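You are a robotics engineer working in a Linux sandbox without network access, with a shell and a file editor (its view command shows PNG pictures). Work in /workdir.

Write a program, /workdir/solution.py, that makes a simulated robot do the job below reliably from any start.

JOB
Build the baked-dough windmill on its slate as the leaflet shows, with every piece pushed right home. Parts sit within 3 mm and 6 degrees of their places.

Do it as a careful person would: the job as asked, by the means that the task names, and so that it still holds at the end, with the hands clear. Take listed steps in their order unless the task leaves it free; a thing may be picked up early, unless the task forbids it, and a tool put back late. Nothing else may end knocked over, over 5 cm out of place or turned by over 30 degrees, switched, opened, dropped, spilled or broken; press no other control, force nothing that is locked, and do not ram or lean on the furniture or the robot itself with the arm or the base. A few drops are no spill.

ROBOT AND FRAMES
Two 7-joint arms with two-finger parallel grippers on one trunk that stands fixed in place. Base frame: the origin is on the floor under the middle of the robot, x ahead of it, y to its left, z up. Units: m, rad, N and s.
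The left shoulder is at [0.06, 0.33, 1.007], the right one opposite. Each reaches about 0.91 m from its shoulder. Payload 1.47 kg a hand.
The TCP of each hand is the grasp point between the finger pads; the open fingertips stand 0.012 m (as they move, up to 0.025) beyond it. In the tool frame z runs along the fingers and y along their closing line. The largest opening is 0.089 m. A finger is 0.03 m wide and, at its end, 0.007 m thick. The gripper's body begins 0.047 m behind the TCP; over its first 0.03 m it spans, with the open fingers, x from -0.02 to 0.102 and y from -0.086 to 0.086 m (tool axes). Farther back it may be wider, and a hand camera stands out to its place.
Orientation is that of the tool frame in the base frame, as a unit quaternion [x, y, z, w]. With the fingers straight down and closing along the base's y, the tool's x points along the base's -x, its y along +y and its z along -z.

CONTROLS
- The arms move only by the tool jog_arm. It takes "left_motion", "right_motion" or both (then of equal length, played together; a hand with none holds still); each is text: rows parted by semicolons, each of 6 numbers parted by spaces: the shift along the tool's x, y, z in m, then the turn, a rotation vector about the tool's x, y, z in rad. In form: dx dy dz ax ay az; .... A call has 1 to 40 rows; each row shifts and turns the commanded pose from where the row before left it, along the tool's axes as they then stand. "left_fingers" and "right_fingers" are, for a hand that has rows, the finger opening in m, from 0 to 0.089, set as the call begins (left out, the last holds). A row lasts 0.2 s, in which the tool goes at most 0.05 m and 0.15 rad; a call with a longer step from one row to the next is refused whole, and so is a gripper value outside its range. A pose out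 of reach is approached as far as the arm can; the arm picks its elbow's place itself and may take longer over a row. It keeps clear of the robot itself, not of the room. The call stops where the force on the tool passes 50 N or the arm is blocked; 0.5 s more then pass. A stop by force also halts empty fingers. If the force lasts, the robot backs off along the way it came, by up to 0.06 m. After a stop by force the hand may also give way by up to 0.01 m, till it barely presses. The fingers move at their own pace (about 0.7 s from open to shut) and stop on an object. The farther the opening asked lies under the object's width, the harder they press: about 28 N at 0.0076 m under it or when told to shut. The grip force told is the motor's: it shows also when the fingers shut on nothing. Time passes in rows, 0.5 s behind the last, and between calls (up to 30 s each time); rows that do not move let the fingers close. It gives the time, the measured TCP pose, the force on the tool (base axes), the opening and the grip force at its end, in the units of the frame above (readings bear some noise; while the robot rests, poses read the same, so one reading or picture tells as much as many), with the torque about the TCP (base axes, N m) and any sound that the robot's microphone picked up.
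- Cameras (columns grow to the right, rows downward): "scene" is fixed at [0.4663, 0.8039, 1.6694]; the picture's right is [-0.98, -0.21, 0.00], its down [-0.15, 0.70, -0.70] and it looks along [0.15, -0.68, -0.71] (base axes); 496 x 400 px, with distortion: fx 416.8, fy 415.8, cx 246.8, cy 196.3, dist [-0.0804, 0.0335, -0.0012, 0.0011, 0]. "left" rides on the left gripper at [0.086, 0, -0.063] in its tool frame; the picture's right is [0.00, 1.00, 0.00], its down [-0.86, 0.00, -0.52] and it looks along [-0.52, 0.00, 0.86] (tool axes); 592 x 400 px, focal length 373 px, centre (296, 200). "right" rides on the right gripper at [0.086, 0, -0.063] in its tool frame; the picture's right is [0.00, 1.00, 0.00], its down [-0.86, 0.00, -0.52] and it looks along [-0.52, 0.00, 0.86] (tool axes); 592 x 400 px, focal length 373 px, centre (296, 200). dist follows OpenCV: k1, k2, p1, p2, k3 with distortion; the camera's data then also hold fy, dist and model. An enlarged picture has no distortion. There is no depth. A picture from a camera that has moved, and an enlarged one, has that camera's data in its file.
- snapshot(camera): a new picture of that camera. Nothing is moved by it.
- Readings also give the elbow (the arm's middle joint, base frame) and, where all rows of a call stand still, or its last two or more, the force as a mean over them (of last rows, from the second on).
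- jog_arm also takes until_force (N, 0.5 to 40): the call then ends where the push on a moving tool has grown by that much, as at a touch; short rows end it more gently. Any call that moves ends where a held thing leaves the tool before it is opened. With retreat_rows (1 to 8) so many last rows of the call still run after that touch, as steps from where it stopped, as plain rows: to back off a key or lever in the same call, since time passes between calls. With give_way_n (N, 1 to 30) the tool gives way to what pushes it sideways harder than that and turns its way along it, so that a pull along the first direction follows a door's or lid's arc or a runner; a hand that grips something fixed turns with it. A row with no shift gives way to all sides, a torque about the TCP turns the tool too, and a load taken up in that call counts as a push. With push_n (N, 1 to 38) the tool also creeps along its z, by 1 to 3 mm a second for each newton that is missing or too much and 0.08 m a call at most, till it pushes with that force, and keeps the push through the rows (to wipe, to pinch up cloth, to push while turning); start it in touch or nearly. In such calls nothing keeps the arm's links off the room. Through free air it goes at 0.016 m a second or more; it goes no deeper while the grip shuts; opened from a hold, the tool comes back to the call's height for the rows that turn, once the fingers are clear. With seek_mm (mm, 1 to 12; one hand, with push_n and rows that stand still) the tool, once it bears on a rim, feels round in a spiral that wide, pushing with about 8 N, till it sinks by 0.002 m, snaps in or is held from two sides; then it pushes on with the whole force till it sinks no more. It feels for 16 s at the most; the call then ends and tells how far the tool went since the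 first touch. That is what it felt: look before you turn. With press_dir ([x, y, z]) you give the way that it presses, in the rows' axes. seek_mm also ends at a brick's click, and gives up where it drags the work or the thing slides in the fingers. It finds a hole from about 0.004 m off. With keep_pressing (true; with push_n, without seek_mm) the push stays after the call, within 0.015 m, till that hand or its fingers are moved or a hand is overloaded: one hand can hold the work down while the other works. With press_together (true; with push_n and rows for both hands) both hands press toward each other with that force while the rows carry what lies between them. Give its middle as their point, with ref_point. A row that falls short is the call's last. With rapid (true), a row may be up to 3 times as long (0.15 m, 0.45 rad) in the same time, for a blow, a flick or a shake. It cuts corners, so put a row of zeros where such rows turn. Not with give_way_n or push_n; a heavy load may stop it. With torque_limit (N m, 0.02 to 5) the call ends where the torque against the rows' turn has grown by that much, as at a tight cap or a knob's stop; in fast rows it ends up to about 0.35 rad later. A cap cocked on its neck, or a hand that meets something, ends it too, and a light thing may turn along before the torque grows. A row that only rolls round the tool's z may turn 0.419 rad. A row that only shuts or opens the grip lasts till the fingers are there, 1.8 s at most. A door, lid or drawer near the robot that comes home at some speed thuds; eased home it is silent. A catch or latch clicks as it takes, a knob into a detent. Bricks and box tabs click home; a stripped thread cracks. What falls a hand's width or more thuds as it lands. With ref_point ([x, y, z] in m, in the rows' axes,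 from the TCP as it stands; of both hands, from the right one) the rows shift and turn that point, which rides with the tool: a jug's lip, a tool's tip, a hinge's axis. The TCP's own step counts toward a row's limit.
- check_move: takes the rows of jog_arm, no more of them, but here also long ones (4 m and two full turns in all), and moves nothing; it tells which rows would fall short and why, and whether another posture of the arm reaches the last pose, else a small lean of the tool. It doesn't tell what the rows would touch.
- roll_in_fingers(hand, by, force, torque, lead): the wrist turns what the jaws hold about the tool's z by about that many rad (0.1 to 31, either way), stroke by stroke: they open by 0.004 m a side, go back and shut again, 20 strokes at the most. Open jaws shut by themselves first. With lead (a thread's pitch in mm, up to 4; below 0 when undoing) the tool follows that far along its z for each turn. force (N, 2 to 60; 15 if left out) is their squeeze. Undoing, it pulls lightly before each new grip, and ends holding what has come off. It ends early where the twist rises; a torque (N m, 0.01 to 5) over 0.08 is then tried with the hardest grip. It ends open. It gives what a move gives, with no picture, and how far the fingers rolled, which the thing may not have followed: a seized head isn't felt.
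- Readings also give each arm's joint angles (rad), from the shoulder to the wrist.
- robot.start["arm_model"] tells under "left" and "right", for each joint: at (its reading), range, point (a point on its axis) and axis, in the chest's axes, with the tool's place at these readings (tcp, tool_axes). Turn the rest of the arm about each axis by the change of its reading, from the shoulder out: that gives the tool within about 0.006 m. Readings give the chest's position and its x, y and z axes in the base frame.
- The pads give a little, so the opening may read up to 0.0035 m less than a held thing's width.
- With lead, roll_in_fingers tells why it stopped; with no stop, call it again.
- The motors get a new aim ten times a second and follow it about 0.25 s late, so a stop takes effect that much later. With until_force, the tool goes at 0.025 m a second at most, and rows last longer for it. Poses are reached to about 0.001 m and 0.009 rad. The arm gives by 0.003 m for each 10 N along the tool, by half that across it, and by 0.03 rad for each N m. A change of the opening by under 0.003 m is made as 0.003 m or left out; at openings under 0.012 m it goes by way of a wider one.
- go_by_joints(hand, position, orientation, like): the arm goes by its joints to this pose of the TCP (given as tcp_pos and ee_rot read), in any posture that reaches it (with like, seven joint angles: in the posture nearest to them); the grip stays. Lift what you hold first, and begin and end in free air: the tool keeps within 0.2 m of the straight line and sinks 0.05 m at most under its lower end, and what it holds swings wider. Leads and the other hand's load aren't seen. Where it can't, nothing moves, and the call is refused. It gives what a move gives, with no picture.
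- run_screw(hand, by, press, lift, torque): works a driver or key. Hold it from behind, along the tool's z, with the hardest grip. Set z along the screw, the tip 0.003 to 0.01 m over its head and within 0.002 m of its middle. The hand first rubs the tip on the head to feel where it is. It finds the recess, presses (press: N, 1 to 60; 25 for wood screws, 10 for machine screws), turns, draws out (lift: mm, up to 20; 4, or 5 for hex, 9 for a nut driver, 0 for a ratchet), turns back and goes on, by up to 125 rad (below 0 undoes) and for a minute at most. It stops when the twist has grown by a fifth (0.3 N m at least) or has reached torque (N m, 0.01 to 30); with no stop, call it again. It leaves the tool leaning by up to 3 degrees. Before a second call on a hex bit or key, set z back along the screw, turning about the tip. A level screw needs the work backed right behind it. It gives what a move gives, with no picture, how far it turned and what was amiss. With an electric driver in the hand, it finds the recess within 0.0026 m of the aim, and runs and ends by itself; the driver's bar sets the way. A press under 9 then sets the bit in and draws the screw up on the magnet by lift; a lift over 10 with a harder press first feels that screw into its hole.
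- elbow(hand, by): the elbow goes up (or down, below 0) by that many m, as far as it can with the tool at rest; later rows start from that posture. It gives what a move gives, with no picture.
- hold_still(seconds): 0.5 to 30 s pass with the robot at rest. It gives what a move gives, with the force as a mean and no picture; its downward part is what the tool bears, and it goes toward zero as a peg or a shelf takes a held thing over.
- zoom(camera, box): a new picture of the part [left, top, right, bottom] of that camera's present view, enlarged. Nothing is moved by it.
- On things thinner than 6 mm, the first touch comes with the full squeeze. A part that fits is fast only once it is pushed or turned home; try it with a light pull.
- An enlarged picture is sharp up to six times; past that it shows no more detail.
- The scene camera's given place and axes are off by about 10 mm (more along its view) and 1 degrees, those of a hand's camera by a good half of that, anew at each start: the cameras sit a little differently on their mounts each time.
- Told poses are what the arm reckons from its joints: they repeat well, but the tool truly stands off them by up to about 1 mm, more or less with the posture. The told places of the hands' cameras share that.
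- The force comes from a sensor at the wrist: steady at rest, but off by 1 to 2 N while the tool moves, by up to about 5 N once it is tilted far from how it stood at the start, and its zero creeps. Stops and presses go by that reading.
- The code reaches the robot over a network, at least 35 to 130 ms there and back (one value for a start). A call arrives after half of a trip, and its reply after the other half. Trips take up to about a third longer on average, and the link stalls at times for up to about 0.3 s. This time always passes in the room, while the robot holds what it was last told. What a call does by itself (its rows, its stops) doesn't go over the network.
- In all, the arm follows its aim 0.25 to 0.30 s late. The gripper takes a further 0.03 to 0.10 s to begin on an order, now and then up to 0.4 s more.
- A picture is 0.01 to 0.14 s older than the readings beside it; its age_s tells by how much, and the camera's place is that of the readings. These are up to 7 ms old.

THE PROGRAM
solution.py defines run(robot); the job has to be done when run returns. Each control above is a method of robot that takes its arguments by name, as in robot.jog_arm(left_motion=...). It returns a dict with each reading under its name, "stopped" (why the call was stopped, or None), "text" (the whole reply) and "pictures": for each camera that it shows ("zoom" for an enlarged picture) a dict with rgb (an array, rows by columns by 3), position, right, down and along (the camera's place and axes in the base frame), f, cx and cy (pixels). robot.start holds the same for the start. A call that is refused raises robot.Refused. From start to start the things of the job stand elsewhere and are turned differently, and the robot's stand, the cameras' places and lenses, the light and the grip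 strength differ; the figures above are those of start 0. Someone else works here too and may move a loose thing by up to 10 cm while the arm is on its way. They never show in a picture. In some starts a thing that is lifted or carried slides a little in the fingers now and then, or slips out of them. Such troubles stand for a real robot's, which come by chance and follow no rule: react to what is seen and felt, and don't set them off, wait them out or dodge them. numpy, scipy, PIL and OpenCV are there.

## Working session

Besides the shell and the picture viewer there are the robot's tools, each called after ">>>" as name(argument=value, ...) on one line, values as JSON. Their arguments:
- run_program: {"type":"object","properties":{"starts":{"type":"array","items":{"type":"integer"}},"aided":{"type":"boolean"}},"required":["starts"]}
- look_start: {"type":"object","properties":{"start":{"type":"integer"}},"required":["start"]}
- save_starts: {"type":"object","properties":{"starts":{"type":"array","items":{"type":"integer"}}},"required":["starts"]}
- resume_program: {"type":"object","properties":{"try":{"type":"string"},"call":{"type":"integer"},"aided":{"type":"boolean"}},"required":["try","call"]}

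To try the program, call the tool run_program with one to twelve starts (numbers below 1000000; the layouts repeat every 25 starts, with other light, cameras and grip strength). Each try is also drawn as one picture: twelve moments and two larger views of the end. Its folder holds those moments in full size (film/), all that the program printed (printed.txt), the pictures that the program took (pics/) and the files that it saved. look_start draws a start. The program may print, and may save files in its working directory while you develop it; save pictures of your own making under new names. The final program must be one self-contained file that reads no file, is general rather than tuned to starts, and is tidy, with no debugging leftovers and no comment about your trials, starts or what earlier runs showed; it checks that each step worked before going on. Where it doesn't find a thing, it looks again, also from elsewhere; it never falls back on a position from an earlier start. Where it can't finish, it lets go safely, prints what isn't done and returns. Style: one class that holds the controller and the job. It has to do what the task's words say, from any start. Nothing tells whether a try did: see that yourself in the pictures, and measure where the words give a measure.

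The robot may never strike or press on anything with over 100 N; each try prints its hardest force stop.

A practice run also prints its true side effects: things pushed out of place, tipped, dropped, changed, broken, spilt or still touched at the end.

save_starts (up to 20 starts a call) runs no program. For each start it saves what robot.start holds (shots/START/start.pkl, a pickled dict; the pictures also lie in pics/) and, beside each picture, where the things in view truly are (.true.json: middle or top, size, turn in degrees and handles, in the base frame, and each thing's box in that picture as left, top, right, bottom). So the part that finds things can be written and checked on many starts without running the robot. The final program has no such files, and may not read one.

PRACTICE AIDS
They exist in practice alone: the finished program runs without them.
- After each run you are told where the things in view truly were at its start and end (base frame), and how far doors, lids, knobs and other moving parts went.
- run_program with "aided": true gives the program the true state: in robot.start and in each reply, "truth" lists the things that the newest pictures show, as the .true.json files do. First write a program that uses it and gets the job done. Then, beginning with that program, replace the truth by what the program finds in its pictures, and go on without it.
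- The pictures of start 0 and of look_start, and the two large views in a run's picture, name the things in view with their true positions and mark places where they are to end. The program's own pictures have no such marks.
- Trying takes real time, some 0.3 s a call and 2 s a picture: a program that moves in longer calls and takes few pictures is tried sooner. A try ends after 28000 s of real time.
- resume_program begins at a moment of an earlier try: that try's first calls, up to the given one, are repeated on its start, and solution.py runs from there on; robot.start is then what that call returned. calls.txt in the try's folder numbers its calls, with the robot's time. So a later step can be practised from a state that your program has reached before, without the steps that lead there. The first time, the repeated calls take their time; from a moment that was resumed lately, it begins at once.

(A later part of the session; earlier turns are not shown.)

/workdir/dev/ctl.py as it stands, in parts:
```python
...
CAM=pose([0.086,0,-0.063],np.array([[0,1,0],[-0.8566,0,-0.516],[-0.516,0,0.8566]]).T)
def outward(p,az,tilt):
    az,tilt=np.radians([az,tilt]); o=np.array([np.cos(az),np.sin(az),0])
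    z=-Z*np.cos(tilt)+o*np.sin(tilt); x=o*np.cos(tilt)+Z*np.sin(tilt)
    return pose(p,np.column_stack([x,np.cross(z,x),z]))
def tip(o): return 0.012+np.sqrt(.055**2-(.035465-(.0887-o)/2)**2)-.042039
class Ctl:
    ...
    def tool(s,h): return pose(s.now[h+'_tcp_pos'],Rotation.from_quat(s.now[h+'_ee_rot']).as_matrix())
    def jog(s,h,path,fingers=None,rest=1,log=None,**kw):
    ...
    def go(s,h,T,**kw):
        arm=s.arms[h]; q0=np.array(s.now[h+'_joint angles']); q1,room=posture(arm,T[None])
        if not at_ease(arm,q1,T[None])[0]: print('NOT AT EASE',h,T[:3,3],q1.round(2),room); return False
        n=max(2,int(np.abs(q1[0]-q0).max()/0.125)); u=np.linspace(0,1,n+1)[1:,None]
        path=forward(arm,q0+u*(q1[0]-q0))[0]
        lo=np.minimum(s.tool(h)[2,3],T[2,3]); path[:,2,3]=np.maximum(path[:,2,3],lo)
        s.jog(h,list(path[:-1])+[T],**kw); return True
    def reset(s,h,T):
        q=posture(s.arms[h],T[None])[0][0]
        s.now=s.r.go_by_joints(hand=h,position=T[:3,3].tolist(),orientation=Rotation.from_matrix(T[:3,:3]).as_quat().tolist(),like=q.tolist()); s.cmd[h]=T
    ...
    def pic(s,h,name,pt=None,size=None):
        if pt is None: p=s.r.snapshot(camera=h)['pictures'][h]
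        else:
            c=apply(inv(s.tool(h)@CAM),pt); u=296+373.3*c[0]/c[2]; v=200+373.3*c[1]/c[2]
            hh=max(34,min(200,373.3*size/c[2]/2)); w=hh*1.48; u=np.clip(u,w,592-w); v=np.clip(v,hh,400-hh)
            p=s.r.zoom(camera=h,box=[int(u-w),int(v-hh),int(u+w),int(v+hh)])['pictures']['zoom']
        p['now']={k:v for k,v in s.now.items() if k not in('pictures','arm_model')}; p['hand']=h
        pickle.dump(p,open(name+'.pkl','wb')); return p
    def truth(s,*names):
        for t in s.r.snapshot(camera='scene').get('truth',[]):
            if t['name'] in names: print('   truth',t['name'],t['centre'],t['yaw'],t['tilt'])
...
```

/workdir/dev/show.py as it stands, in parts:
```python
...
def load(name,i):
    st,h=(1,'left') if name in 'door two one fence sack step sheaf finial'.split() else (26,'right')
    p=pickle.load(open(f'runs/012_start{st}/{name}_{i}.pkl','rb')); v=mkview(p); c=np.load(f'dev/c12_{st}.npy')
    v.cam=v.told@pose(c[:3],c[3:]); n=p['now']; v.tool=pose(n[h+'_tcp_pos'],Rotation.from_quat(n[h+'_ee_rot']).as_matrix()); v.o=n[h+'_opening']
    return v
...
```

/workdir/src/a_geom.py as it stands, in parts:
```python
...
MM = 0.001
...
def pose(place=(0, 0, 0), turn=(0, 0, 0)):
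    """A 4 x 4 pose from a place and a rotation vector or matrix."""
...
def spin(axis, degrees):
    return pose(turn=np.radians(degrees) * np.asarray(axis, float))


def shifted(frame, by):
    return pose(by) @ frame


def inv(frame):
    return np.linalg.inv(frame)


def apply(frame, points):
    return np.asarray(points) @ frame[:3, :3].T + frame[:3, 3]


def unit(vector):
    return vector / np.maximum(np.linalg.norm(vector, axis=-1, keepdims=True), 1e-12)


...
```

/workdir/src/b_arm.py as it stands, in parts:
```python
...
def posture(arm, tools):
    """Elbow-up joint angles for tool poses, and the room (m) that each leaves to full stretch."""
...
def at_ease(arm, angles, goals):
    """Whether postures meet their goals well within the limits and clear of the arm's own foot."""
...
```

View /workdir/dev/v.png

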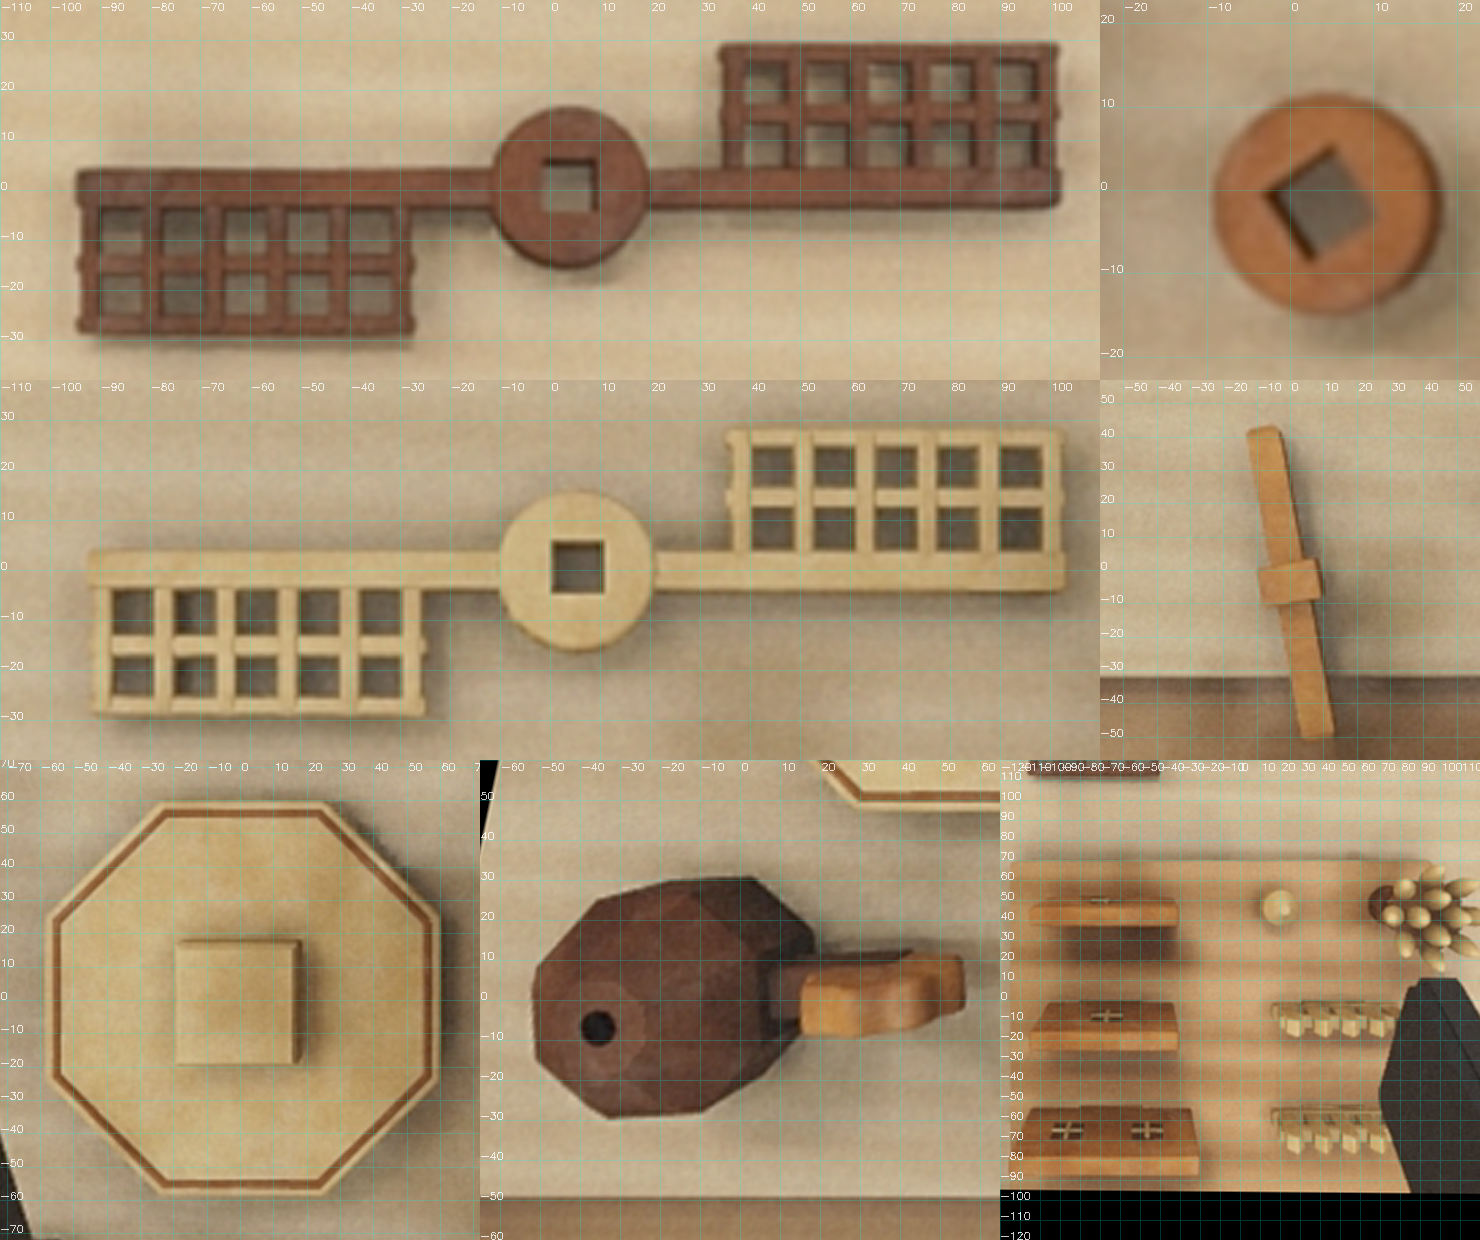

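```bash
cd /workdir
cat > dev/e5.py <<'E'
def gpose(xy,low,w,az): return outward([xy[0],xy[1],low+tip(w)],az,0)
def viewpose(c,h,target,d,dist):
    d=unit(np.array(d,float)); best=None; q0=np.array(c.now[h+'_joint angles'])
    for roll in range(0,360,15):
        x=unit(np.cross(d,Z)); T=pose(np.array(target)-d*dist,np.column_stack([x,np.cross(d,x),d]))@spin(Z,roll)@inv(CAM)
        q,room=posture(c.arms[h],T[None])
        if at_ease(c.arms[h],q,T[None])[0] and room[0]>0.02 and (T[2,3]-0.25*T[2,2])>0.97:
            k=np.abs(q[0]-q0).sum()
            if best is None or k<best[0]: best=(k,T)
    return best[1]
def run(robot):
    c=Ctl(robot); b=[t for t in robot.start['truth'] if t['name']=='windmill base'][0]; print(b)
    park={'left':outward([0.36,0.50,1.08],25,20),'right':outward([0.36,-0.50,1.08],-25,20)}
    c.reset('left',park['left']); c.reset('right',park['right'])
    if b['yaw']>0:
        B=pose(np.array(b['centre'])+[0,0,0.011],[0,0,np.radians(b['yaw'])]); h='right' if b['centre'][1]<0 else 'left'
        p=apply(B,[0,0.018,0]); G=gpose(p,0.766,0.075,90 if h=='left' else 90)
        print(c.go(h,shifted(G,[0,0,0.06]),fingers=0.0795)); c.jog(h,[shifted(G,[0,0,0.013])],rest=2); F0=robot.hold_still(seconds=1)[h+'_force']
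        c.jog(h,[shifted(G,[0,0,-0.002])],_step=0.003,until_force=5,log='down'); c.jog(h,[],fingers=0.070,rest=2,log='grip')
        c.jog(h,[shifted(G,[0,0,0.02])],_step=0.004,rest=2,log='lift'); r=robot.hold_still(seconds=1); print(F0,r[h+'_force'],r[h+'_moment']); c.truth('windmill base')
        c.jog(h,[shifted(G,[0,0,0.055])],_step=0.01); c.truth('windmill base')
        if F0[2]-r[h+'_force'][2]>3:
            path=[shifted(B@spin(Z,-a)@inv(B)@G,[0,0,0.055]) for a in range(5,181,5)]; c.jog(h,path,log='turn'); c.truth('windmill base'); G=shifted(path[-1],[0,0,-0.055])
        c.jog(h,[shifted(G,[0,0,0.015])],_step=0.01); c.jog(h,[shifted(G,[0,0,-0.004])],_step=0.003,until_force=8,log='set'); c.jog(h,[],fingers=0.0795,rest=2); c.jog(h,[shifted(G,[0,0,0.06])],_step=0.01); c.truth('windmill base')
        return
    S=np.array([0.47,0.0,1.04])
    for h,v,sg,items in (('left','right',1,[('cap',(0.4125,0.167),0.754,0.026,30,0.05),('dsail',(0.6725,0.3095),0.754,0.032,-90,0.1)]),('right','left',-1,[('roof',(0.4445,-0.128),0.76,0.056,93,0.16)])):
        c.go(v,viewpose(c,v,S,[0,sg,0],0.27))
        for n,xy,low,w,az,sz in items:
            G=gpose(xy,low,w,az); c.go(h,shifted(G,[0,0,0.03]),fingers=w+0.016,rest=1); c.pic(h,n+'_pre'); c.jog(h,[G],_step=0.01); c.jog(h,[],fingers=w-0.004,rest=2,log='grip'); c.jog(h,[shifted(G,[0,0,0.1])],rest=0)
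            for i,(a,t) in enumerate(((-90*sg,0),(0,0),(-90*sg,55))):
                T=outward([0,0,0],a,t); T[:3,3]=S-T[:3,2]*0.03
                if c.go(h,T): c.pic(v,f'{n}_{i}',S+T[:3,2]*0.0,sz)
                if i==0: c.pic(h,f'{n}_own')
            c.go(h,shifted(G,[0,0,0.1]),rest=0); c.jog(h,[shifted(G,[0,0,0.018])],rest=2); c.jog(h,[shifted(G,[0,0,-0.002])],_step=0.004,until_force=4)
            c.jog(h,[],fingers=min(0.089,w+0.012)); c.jog(h,[shifted(G,[0,0,0.1])],rest=0)
        c.go(h,park[h]); c.go(v,park[v])
E
cat src/a_geom.py src/b_arm.py dev/ctl.py dev/e5.py > solution.py
```

```text
(no output)
```

>>> run_program(starts=[1,7,17], aided=true)

```text
start 1: the program ran to its end; ended at 126 s after 59 calls; force stops 0; side effects: none; picture: runs/014_start1/film.png
truly, at the start (base frame, m): windmill base middle [0.61, 0.02, 0.763], turned -90.0 degrees; door wall middle [0.422, 0.365, 0.787], turned -90.0 degrees; two-window wall middle [0.474, 0.365, 0.787], turned -90.0 degrees; one-window wall middle [0.526, 0.365, 0.787], turned -90.0 degrees; picket fence middle [0.474, 0.255, 0.778], turned -90.0 degrees; little flour sack middle [0.479, 0.139, 0.773], turned -146.0 degrees; one-window wall middle [0.578, 0.365, 0.787], turned -90.0 degrees; picket fence middle [0.526, 0.255, 0.778], turned -90.0 degrees; little flour sack middle [0.455, 0.069, 0.773], turned 118.0 degrees; doorstep middle [0.39, 0.434, 0.763], turned -173.0 degrees; wheat sheaf middle [0.578, 0.228, 0.792], turned -90.0 degrees; gallery deck middle [0.55, -0.2, 0.765], turned -90.0 degrees; large tower storey middle [0.542, -0.336, 0.772], turned 89.0 degrees; medium tower storey middle [0.425, -0.345, 0.772], turned -120.0 degrees; small tower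 storey middle [0.425, -0.252, 0.772], turned -90.0 degrees; dark windmill roof middle [0.443, -0.155, 0.776], turned -177.0 degrees
truly, at the end (base frame, m): windmill base middle [0.61, 0.02, 0.763], turned -90.0 degrees; door wall middle [0.422, 0.365, 0.787], turned -90.0 degrees; one-window wall middle [0.526, 0.365, 0.787], turned -90.0 degrees; picket fence middle [0.526, 0.255, 0.778], turned -90.0 degrees; little flour sack middle [0.455, 0.069, 0.773], turned 118.0 degrees; wheat sheaf middle [0.578, 0.228, 0.792], turned -90.0 degrees; gallery deck middle [0.55, -0.2, 0.765], turned -90.0 degrees; large tower storey middle [0.542, -0.336, 0.772], turned 89.0 degrees; medium tower storey middle [0.425, -0.345, 0.772], turned -120.0 degrees; small tower storey middle [0.425, -0.252, 0.772], turned -90.0 degrees; dark windmill roof middle [0.446, -0.154, 0.776], turned -177.0 degrees; square axle middle [0.41, -0.023, 0.761], turned 100.0 degrees; dark sail cross-arm middle [0.673, 0.31, 0.757], turned -90.0 degrees; hub ring middle [0.415, 0.168, 0.757], turned 124.0 degrees; slotted drying block middle [0.5, 0.31, 0.759], turned -90.0 degrees
{'name': 'windmill base', 'centre': [0.61, 0.02, 0.763], 'size': [0.25, 0.19, 0.022], 'yaw': -90.0, 'tilt': 0, 'foot_top_z': [0.752, 0.774]}
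grip t 17.9 [0.412, 0.1666, 0.7787] err [ 0.5  0.4  0.1  1.9  0.5 -2.8] F [-0.1, 0.1, 0.2] o 0.0257 11.1 []
None t 44.0 [0.4126, 0.1671, 0.7786] err [-0.1 -0.1 -1.8 -2.4  1.4  1.6] F [-0.1, 0.1, 0.4] o 0.0257 11.5 ["stopped in row 7 (left hand): the force on the tool changed by as much as was asked; the commanded pose now lies on the row's line, as far along as the tool got"]
grip t 54.1 [0.6727, 0.3098, 0.7781] err [-0.2 -0.3  0.4  0.   0.   0. ] F [-0.5, 0.1, 0.3] o 0.0304 9.2 []
grip t 99.2 [0.4446, -0.1281, 0.7809] err [-0.1  0.1  0.6  2.8  0.1  0. ] F [0.1, 0.1, 0.1] o 0.0536 6.6 []
None t 116.8 [0.4449, -0.1271, 0.7808] err [-0.4 -0.9 -1.3 -0.1  2.8 -1.4] F [0.1, 0.1, 0.3] o 0.0536 6.6 ["stopped in row 7 (right hand): the force on the tool changed by as much as was asked; the commanded pose now lies on the row's line, as far along as the tool got"]

start 7: the program ran to its end; ended at 30 s after 17 calls; force stops 0; side effects: none; picture: runs/014_start7/film.png
truly, at the start (base frame, m): windmill base middle [0.683, 0.057, 0.763], turned 91.0 degrees; door wall middle [0.472, 0.365, 0.787], turned -90.0 degrees; two-window wall middle [0.524, 0.365, 0.787], turned -90.0 degrees; one-window wall middle [0.576, 0.365, 0.787], turned -90.0 degrees; picket fence middle [0.524, 0.255, 0.778], turned -90.0 degrees; little flour sack middle [0.448, 0.169, 0.773], turned 5.0 degrees; one-window wall middle [0.628, 0.365, 0.787], turned -90.0 degrees; picket fence middle [0.576, 0.255, 0.778], turned -90.0 degrees; little flour sack middle [0.524, 0.059, 0.773], turned 111.0 degrees; doorstep middle [0.404, 0.367, 0.75], turned 79.0 degrees; wheat sheaf middle [0.531, 0.184, 0.788], turned -113.0 degrees; gallery deck middle [0.618, -0.219, 0.765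], turned 179.0 degrees; large tower storey middle [0.63, -0.36, 0.772], turned 70.0 degrees; medium tower storey middle [0.459, -0.354, 0.772], turned 44.0 degrees; small tower storey middle [0.475, -0.252, 0.772], turned -90.0 degrees; dark windmill roof middle [0.47, -0.152, 0.776], turned -45.0 degrees
truly, at the end (base frame, m): windmill base middle [0.683, 0.057, 0.763], turned 91.0 degrees; door wall middle [0.472, 0.365, 0.787], turned -90.0 degrees; two-window wall middle [0.524, 0.365, 0.787], turned -90.0 degrees; one-window wall middle [0.576, 0.365, 0.787], turned -90.0 degrees; picket fence middle [0.524, 0.255, 0.778], turned -90.0 degrees; little flour sack middle [0.448, 0.169, 0.773], turned 5.0 degrees; one-window wall middle [0.628, 0.365, 0.787], turned -90.0 degrees; picket fence middle [0.576, 0.255, 0.778], turned -90.0 degrees; little flour sack middle [0.524, 0.059, 0.773], turned 111.0 degrees; doorstep middle [0.404, 0.367, 0.75], turned 79.0 degrees; wheat sheaf middle [0.531, 0.184, 0.788], turned -113.0 degrees; gallery deck middle [0.618, -0.219, 0.765], turned 179.0 degrees; large tower storey middle [0.63, -0.36, 0.772], turned 70.0 degrees; medium tower storey middle [0.459, -0.354, 0.772], turned 44.0 degrees; small tower storey middle [0.475, -0.252, 0.772], turned -90.0 degrees; dark windmill roof middle [0.47, -0.152, 0.776], turned -45.0 degrees
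{'name': 'windmill base', 'centre': [0.683, 0.057, 0.763], 'size': [0.25, 0.19, 0.022], 'yaw': 91.0, 'tilt': 0, 'foot_top_z': [0.752, 0.774]}
True
down t 17.1 [0.6653, 0.0566, 0.7894] err [-0.3  0.1 -8.5 -2.8 -0.  -0. ] F [0.3, 0.0, 1.1] o 0.0788 0.2 ["stopped in row 6 (left hand): the force on the tool changed by as much as was asked; the commanded pose now lies on the row's line, as far along as the tool got"]
grip t 18.6 [0.6654, 0.0561, 0.7917] err [-0.1  0.5 -2.3  2.8  2.8  0. ] F [-0.1, -0.1, 4.0] o 0.0708 0.7 []
lift t 20.4 [0.6646, 0.0571, 0.8025] err [ 0.4 -0.4  0.4 -2.8  0.  -0. ] F [0.0, 0.4, -0.1] o 0.0703 0.2 []
[-0.1, 0.3, -0.2] [-0.1, 0.4, -0.1] [-0.07, -0.02, 0.0]
   truth windmill base [0.683, 0.057, 0.763] 91.0 0
   truth windmill base [0.683, 0.057, 0.763] 91.0 0
set t 27.1 [0.6648, 0.0569, 0.7916] err [  0.2  -0.2 -12.7  -1.4  -1.4   2.8] F [0.0, 0.3, 2.6] o 0.0703 0.8 ["stopped in row 6 (left hand): the force on the tool changed by as much as was asked; the commanded pose now lies on the row's line, as far along as the tool got"]
   truth windmill base [0.683, 0.057, 0.763] 91.0 0

start 17: the program ran to its end; ended at 30 s after 17 calls; force stops 0; side effects: none; picture: runs/014_start17/film.png
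truly, at the start (base frame, m): windmill base middle [0.722, -0.077, 0.763], turned 88.0 degrees; door wall middle [0.522, 0.265, 0.787], turned -90.0 degrees; two-window wall middle [0.574, 0.265, 0.787], turned -90.0 degrees; one-window wall middle [0.626, 0.265, 0.787], turned -90.0 degrees; picket fence middle [0.574, 0.155, 0.778], turned -90.0 degrees; little flour sack middle [0.521, -0.019, 0.773], turned -121.0 degrees; one-window wall middle [0.678, 0.265, 0.787], turned -90.0 degrees; picket fence middle [0.626, 0.155, 0.778], turned -90.0 degrees; little flour sack middle [0.58, 0.062, 0.773], turned 34.0 degrees; doorstep middle [0.452, 0.254, 0.75], turned 89.0 degrees; wheat sheaf middle [0.678, 0.128, 0.792], turned -90.0 degrees; gallery deck middle [0.65, -0.3, 0.765], turned -90.0 degrees; large tower storey middle [0.67, -0.435, 0.772], turned -90.0 degrees; medium tower storey middle [0.5, -0.454, 0.772], turned -147.0 degrees; small tower storey middle [0.525, -0.352, 0.772], turned -90.0 degrees; dark windmill roof middle [0.525, -0.239, 0.776], turned 0.0 degrees
truly, at the end (base frame, m): windmill base middle [0.722, -0.077, 0.763], turned 88.0 degrees; door wall middle [0.522, 0.265, 0.787], turned -90.0 degrees; two-window wall middle [0.574, 0.265, 0.787], turned -90.0 degrees; one-window wall middle [0.626, 0.265, 0.787], turned -90.0 degrees; picket fence middle [0.574, 0.155, 0.778], turned -90.0 degrees; little flour sack middle [0.521, -0.019, 0.773], turned -121.0 degrees; one-window wall middle [0.678, 0.265, 0.787], turned -90.0 degrees; picket fence middle [0.626, 0.155, 0.778], turned -90.0 degrees; little flour sack middle [0.58, 0.062, 0.773], turned 34.0 degrees; doorstep middle [0.452, 0.254, 0.75], turned 89.0 degrees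; wheat sheaf middle [0.678, 0.128, 0.792], turned -90.0 degrees; gallery deck middle [0.65, -0.3, 0.765], turned -90.0 degrees; large tower storey middle [0.67, -0.435, 0.772], turned -90.0 degrees; medium tower storey middle [0.5, -0.454, 0.772], turned -147.0 degrees; small tower storey middle [0.525, -0.352, 0.772], turned -90.0 degrees; dark windmill roof middle [0.525, -0.239, 0.776], turned 0.0 degrees
{'name': 'windmill base', 'centre': [0.722, -0.077, 0.763], 'size': [0.25, 0.19, 0.022], 'yaw': 88.0, 'tilt': 0, 'foot_top_z': [0.752, 0.774]}
True
down t 17.5 [0.7047, -0.0763, 0.7909] err [ -0.7  -0.1 -10.   -1.4  -1.4  -2.8] F [-1.0, -0.5, 1.6] o 0.0788 0.3 ["stopped in row 5 (right hand): the force on the tool changed by as much as was asked; the commanded pose now lies on the row's line, as far along as the tool got"]
grip t 18.6 [0.7048, -0.0763, 0.7932] err [-0.1  0.  -2.3 -2.8  2.8  0. ] F [1.2, 0.6, 3.7] o 0.0705 0.2 []
lift t 20.4 [0.7033, -0.0762, 0.8025] err [ 0.7 -0.2  0.4 -1.4 -1.4 -2.8] F [0.0, -0.2, 0.1] o 0.0699 0.2 []
[0.0, -0.2, 0.2] [0.0, -0.2, -0.1] [0.03, -0.02, -0.01]
   truth windmill base [0.722, -0.077, 0.763] 88.0 0
   truth windmill base [0.722, -0.077, 0.763] 88.0 0
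set t 27.2 [0.704, -0.0765, 0.7947] err [  0.    0.1 -15.8   0.    2.8  -2.8] F [0.3, 0.1, 0.5] o 0.0664 0.1 ["stopped in row 6 (right hand): the force on the tool changed by as much as was asked; the commanded pose now lies on the row's line, as far along as the tool got"]
   truth windmill base [0.722, -0.077, 0.763] 88.0 0
```

```bash
cd /workdir
python - <<'E'
import re
s=open('dev/e5.py').read()
a=s.index("        p=apply(B,[0,0.018,0])"); b=s.index("    S=np.array([0.47")
new='''        p=apply(B,[0,0.018,0]); sg=1 if h=='left' else -1; tilt=25 if h=='left' else 0
        G=outward([0,0,0],b['yaw']+(180 if h=='left' else 0),tilt); corner=np.array([-0.0145*(tilt>0),0,tip(0.075)]); G[:3,3]=[p[0],p[1],0.7658]-G[:3,:3]@corner-(G[:3,0]*[1,1,0])*0.007*(tilt>0)
        print(c.go(h,shifted(G,[0,0,0.06]),fingers=0.0795)); c.jog(h,[shifted(G,[0,0,0.013])],rest=2); F0=robot.hold_still(seconds=1)[h+'_force']; c.pic(h,'pre')
        for dx,dy in [(0,0)]+[(dx,dy) for dx in (0,1.2,-1.2) for dy in (0.7,-0.7,1.4,-1.4,0,2.1,-2.1)]:
            H=shifted(G,[dx*MM,dy*MM,0]); c.jog(h,[shifted(H,[0,0,0.011])],rest=1)
            c.jog(h,[shifted(H,[0,0,-0.002])],_step=0.003,until_force=5,log=f'down {dx} {dy} {H[2,3]:.4f}')
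            if c.tool(h)[2,3]<G[2,3]+0.003: G=H; break
        c.jog(h,[shifted(G,[0,0,0.001])]); c.jog(h,[],fingers=0.069,rest=2,log='grip'); c.pic(h,'in')
        c.jog(h,[shifted(G,[0,0,0.02])],_step=0.004,rest=2,log='lift'); r=robot.hold_still(seconds=1); print(F0,r[h+'_force'],r[h+'_moment']); c.truth('windmill base')
        c.jog(h,[shifted(G,[0,0,0.055])],_step=0.01,log='high'); c.truth('windmill base')
        if F0[2]-r[h+'_force'][2]>3:
            path=[shifted(B@spin(Z,sg*a)@inv(B)@G,[0,0,0.055]) for a in range(5,181,5)]; c.jog(h,path,log='turn'); c.truth('windmill base'); G=shifted(path[-1],[0,0,-0.055])
        c.jog(h,[shifted(G,[0,0,0.015])],_step=0.01); c.jog(h,[shifted(G,[0,0,-0.004])],_step=0.003,until_force=8,log='set'); c.jog(h,[],fingers=0.0795,rest=2); c.jog(h,[shifted(G,[0,0,0.06])],_step=0.01); c.truth('windmill base')
        return
'''
open('dev/e5.py','w').write(s[:a]+new+s[b:])
E
cat src/a_geom.py src/b_arm.py dev/ctl.py dev/e5.py > solution.py
sed -i "s/    p=pickle.load(open(f'runs\/012_start{st}\/{name}_{i}.pkl','rb')); v=mkview(p); c=np.load(f'dev\/c12_{st}.npy')/    run,c=f'012_start{st}',np.load(f'dev\/c12_{st}.npy')\n    if name[0]=='_': name=name[1:]; run='014_start1'; h='right' if name=='roof' else 'left'; c=np.load('dev\/cal1_%s.npy'%('left' if h=='right' else 'right'))\n    p=pickle.load(open(f'runs\/{run}\/{name}_{i}.pkl','rb')); v=mkview(p)/" dev/show.py; python dev/show.py _cap,20,25,20 _dsail,20,60,30 _roof,5,90,45
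```

```text
(no output)
```

>>> run_program(starts=[7,17], aided=true)

```text
start 7: the program ran to its end; ended at 33 s after 21 calls; force stops 0; side effects: none; picture: runs/015_start7/film.png
truly, at the start (base frame, m): windmill base middle [0.683, 0.057, 0.763], turned 91.0 degrees; door wall middle [0.472, 0.365, 0.787], turned -90.0 degrees; two-window wall middle [0.524, 0.365, 0.787], turned -90.0 degrees; one-window wall middle [0.576, 0.365, 0.787], turned -90.0 degrees; picket fence middle [0.524, 0.255, 0.778], turned -90.0 degrees; little flour sack middle [0.448, 0.169, 0.773], turned 5.0 degrees; one-window wall middle [0.628, 0.365, 0.787], turned -90.0 degrees; picket fence middle [0.576, 0.255, 0.778], turned -90.0 degrees; little flour sack middle [0.524, 0.059, 0.773], turned 111.0 degrees; doorstep middle [0.404, 0.367, 0.75], turned 79.0 degrees; wheat sheaf middle [0.531, 0.184, 0.788], turned -113.0 degrees; gallery deck middle [0.618, -0.219, 0.765], turned 179.0 degrees; large tower storey middle [0.63, -0.36, 0.772], turned 70.0 degrees; medium tower storey middle [0.459, -0.354, 0.772], turned 44.0 degrees; small tower storey middle [0.475, -0.252, 0.772], turned -90.0 degrees; dark windmill roof middle [0.47, -0.152, 0.776], turned -45.0 degrees
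truly, at the end (base frame, m): windmill base middle [0.685, 0.056, 0.763], turned 91.0 degrees; door wall middle [0.472, 0.365, 0.787], turned -90.0 degrees; two-window wall middle [0.524, 0.365, 0.787], turned -90.0 degrees; one-window wall middle [0.576, 0.365, 0.787], turned -90.0 degrees; picket fence middle [0.524, 0.255, 0.778], turned -90.0 degrees; little flour sack middle [0.448, 0.169, 0.773], turned 5.0 degrees; one-window wall middle [0.628, 0.365, 0.787], turned -90.0 degrees; picket fence middle [0.576, 0.255, 0.778], turned -90.0 degrees; little flour sack middle [0.524, 0.059, 0.773], turned 111.0 degrees; doorstep middle [0.404, 0.367, 0.75], turned 79.0 degrees; wheat sheaf middle [0.531, 0.184, 0.788], turned -113.0 degrees; gallery deck middle [0.618, -0.219, 0.765], turned 179.0 degrees; large tower storey middle [0.63, -0.36, 0.772], turned 70.0 degrees; medium tower storey middle [0.459, -0.354, 0.772], turned 44.0 degrees; small tower storey middle [0.475, -0.252, 0.772], turned -90.0 degrees; dark windmill roof middle [0.47, -0.152, 0.776], turned -45.0 degrees
{'name': 'windmill base', 'centre': [0.683, 0.057, 0.763], 'size': [0.25, 0.19, 0.022], 'yaw': 91.0, 'tilt': 0, 'foot_top_z': [0.752, 0.774]}
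True
down 0 0 0.7873 t 18.3 [0.6649, 0.0568, 0.7851] err [ 0.1  0.2  0.2  2.8  1.9 -0.3] F [0.1, 0.2, 0.3] o 0.0788 0.0 []
grip t 20.9 [0.6643, 0.0567, 0.7884] err [ 0.7  0.3 -0.1  2.5  2.2  1. ] F [0.5, 0.6, 1.5] o 0.0769 25.6 []
lift t 23.1 [0.6651, 0.0567, 0.8075] err [-0.1  0.3 -0.2  1.5  0.5 -0. ] F [-0.2, 0.5, -0.2] o 0.0699 0.4 ['stopped in row 7 (left hand): the held thing left the tool; the commanded pose is now the measured one']
[0.2, 0.1, 0.2] [0.1, 0.2, 0.4] [-0.01, 0.02, 0.0]
   truth windmill base [0.685, 0.056, 0.763] 91.0 0
high t 26.3 [0.6651, 0.0573, 0.8421] err [-0.1 -0.3  0.2  2.5 -1.2 -1.1] F [0.3, 0.2, 0.3] o 0.0699 0.1 []
   truth windmill base [0.685, 0.056, 0.763] 91.0 0
set t 29.9 [0.6654, 0.0575, 0.7969] err [ -0.4  -0.5 -13.6   2.5  -0.6   1.7] F [-0.2, 0.3, 1.7] o 0.0693 0.3 ["stopped in row 6 (left hand): the force on the tool changed by as much as was asked; the commanded pose now lies on the row's line, as far along as the tool got"]
   truth windmill base [0.685, 0.056, 0.763] 91.0 0

start 17: the program ran to its end; ended at 69 s after 47 calls; force stops 0; side effects: none; picture: runs/015_start17/film.png
truly, at the start (base frame, m): windmill base middle [0.722, -0.077, 0.763], turned 88.0 degrees; door wall middle [0.522, 0.265, 0.787], turned -90.0 degrees; two-window wall middle [0.574, 0.265, 0.787], turned -90.0 degrees; one-window wall middle [0.626, 0.265, 0.787], turned -90.0 degrees; picket fence middle [0.574, 0.155, 0.778], turned -90.0 degrees; little flour sack middle [0.521, -0.019, 0.773], turned -121.0 degrees; one-window wall middle [0.678, 0.265, 0.787], turned -90.0 degrees; picket fence middle [0.626, 0.155, 0.778], turned -90.0 degrees; little flour sack middle [0.58, 0.062, 0.773], turned 34.0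 degrees; doorstep middle [0.452, 0.254, 0.75], turned 89.0 degrees; wheat sheaf middle [0.678, 0.128, 0.792], turned -90.0 degrees; gallery deck middle [0.65, -0.3, 0.765], turned -90.0 degrees; large tower storey middle [0.67, -0.435, 0.772], turned -90.0 degrees; medium tower storey middle [0.5, -0.454, 0.772], turned -147.0 degrees; small tower storey middle [0.525, -0.352, 0.772], turned -90.0 degrees; dark windmill roof middle [0.525, -0.239, 0.776], turned 0.0 degrees
truly, at the end (base frame, m): windmill base middle [0.706, -0.084, 0.768], turned -16.0 degrees; door wall middle [0.522, 0.265, 0.787], turned -90.0 degrees; two-window wall middle [0.574, 0.265, 0.787], turned -90.0 degrees; one-window wall middle [0.626, 0.265, 0.787], turned -90.0 degrees; picket fence middle [0.574, 0.155, 0.778], turned -90.0 degrees; little flour sack middle [0.521, -0.019, 0.773], turned -121.0 degrees; one-window wall middle [0.678, 0.265, 0.787], turned -90.0 degrees; picket fence middle [0.626, 0.155, 0.778], turned -90.0 degrees; little flour sack middle [0.58, 0.062, 0.773], turned 34.0 degrees; doorstep middle [0.452, 0.254, 0.75], turned 89.0 degrees; wheat sheaf middle [0.678, 0.128, 0.792], turned -90.0 degrees; gallery deck middle [0.65, -0.3, 0.765], turned -90.0 degrees; large tower storey middle [0.67, -0.435, 0.772], turned -90.0 degrees; medium tower storey middle [0.5, -0.454, 0.772], turned -147.0 degrees; small tower storey middle [0.525, -0.352, 0.772], turned -90.0 degrees; dark windmill roof middle [0.525, -0.239, 0.776], turned 0.0 degrees
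 -1.4 0.7827 t 45.0 [0.7053, -0.0773, 0.7907] err [ -0.1  -0.5 -10.    5.7  -0.1   3.3] F [-0.6, -0.3, 1.1] o 0.0788 0.1 ["stopped in row 4 (right hand): the force on the tool changed by as much as was asked; the commanded pose now lies on the row's line, as far along as the tool got"]
down 1.2 0 0.7827 t 47.6 [0.7049, -0.0764, 0.7836] err [ 0.3  0.  -2.9 -2.9 -5.6 -6.6] F [-1.2, -0.3, 0.3] o 0.0788 0.0 ["stopped in row 5 (right hand): the force on the tool changed by as much as was asked; the commanded pose now lies on the row's line, as far along as the tool got"]
grip t 49.8 [0.7046, -0.0764, 0.7837] err [ 0.6  0.   0.  -5.7  0.1 -3.8] F [-1.8, 2.5, 0.1] o 0.0768 22.9 []
lift t 51.9 [0.7014, -0.0779, 0.787] err [  3.8   1.5  15.7   5.3 -22.7   1.9] F [0.0, 0.1, -18.8] o 0.0768 22.1 []
[0.0, -0.3, 0.0] [-0.6, 0.2, -18.3] [-0.07, 0.24, 0.03]
   truth windmill base [0.718, -0.079, 0.765] 88.0 1
high t 56.0 [0.6939, -0.0788, 0.7897] err [ 11.3   2.4  48.   10.5 -48.3   1.9] F [-0.5, -0.9, -11.1] o 0.0768 22.2 ['stops so far: 1', 'stopped in row 7 (right hand): the arm was blocked; the commanded pose is now the measured one']
   truth windmill base [0.71, -0.079, 0.767] 88.0 2
turn t 61.4 [0.7359, -0.0583, 0.8922] err [    2.9   -19.3   -54.5    22.5    69.6 -1310.1] F [-0.4, -0.2, 6.1] o 0.0692 0.1 ['right hand out of reach, approached as far as the arm can: row 23 (row 23: the arm is stretched; short by 0.004 m and 0.087 rad)', 'stops so far: 1', 'stopped in row 24 (right hand): the held thing left the tool; the commanded pose is now the measured one']
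   truth windmill base [0.706, -0.085, 0.768] -15.0 2
None t 64.8 [0.7319, -0.0826, 0.7918] err [  6.9   5.    5.9   3.7 -29.8  -1. ] F [-5.6, -6.2, 21.5] o 0.0824 13.5 ['stops so far: 1']
set t 66.0 [0.7326, -0.0818, 0.7949] err [  6.2   4.2 -16.2  -1.9 -29.7  -1. ] F [-0.2, -0.3, 1.4] o 0.0784 0.4 ['stops so far: 1', "stopped in row 3 (right hand): the force on the tool changed by as much as was asked; the commanded pose now lies on the row's line, as far along as the tool got"]
None t 67.1 [0.7327, -0.0814, 0.7948] err [-0.1 -0.4  0.1 -2.8  0.   0. ] F [-0.1, 0.1, 0.4] o 0.0796 0.2 ['stops so far: 1']
None t 68.5 [0.7346, -0.0799, 0.8229] err [ 4.2  2.3 19.8 -1.6 -9.9 -1. ] F [-0.1, -0.2, 0.1] o 0.0796 0.1 ['right hand out of reach, approached as far as the arm can: row 4 (row 4: the arm is stretched; short by 0.011 m and 0.0 rad)', 'stops so far: 1']
   truth windmill base [0.706, -0.084, 0.768] -16.0 2
```

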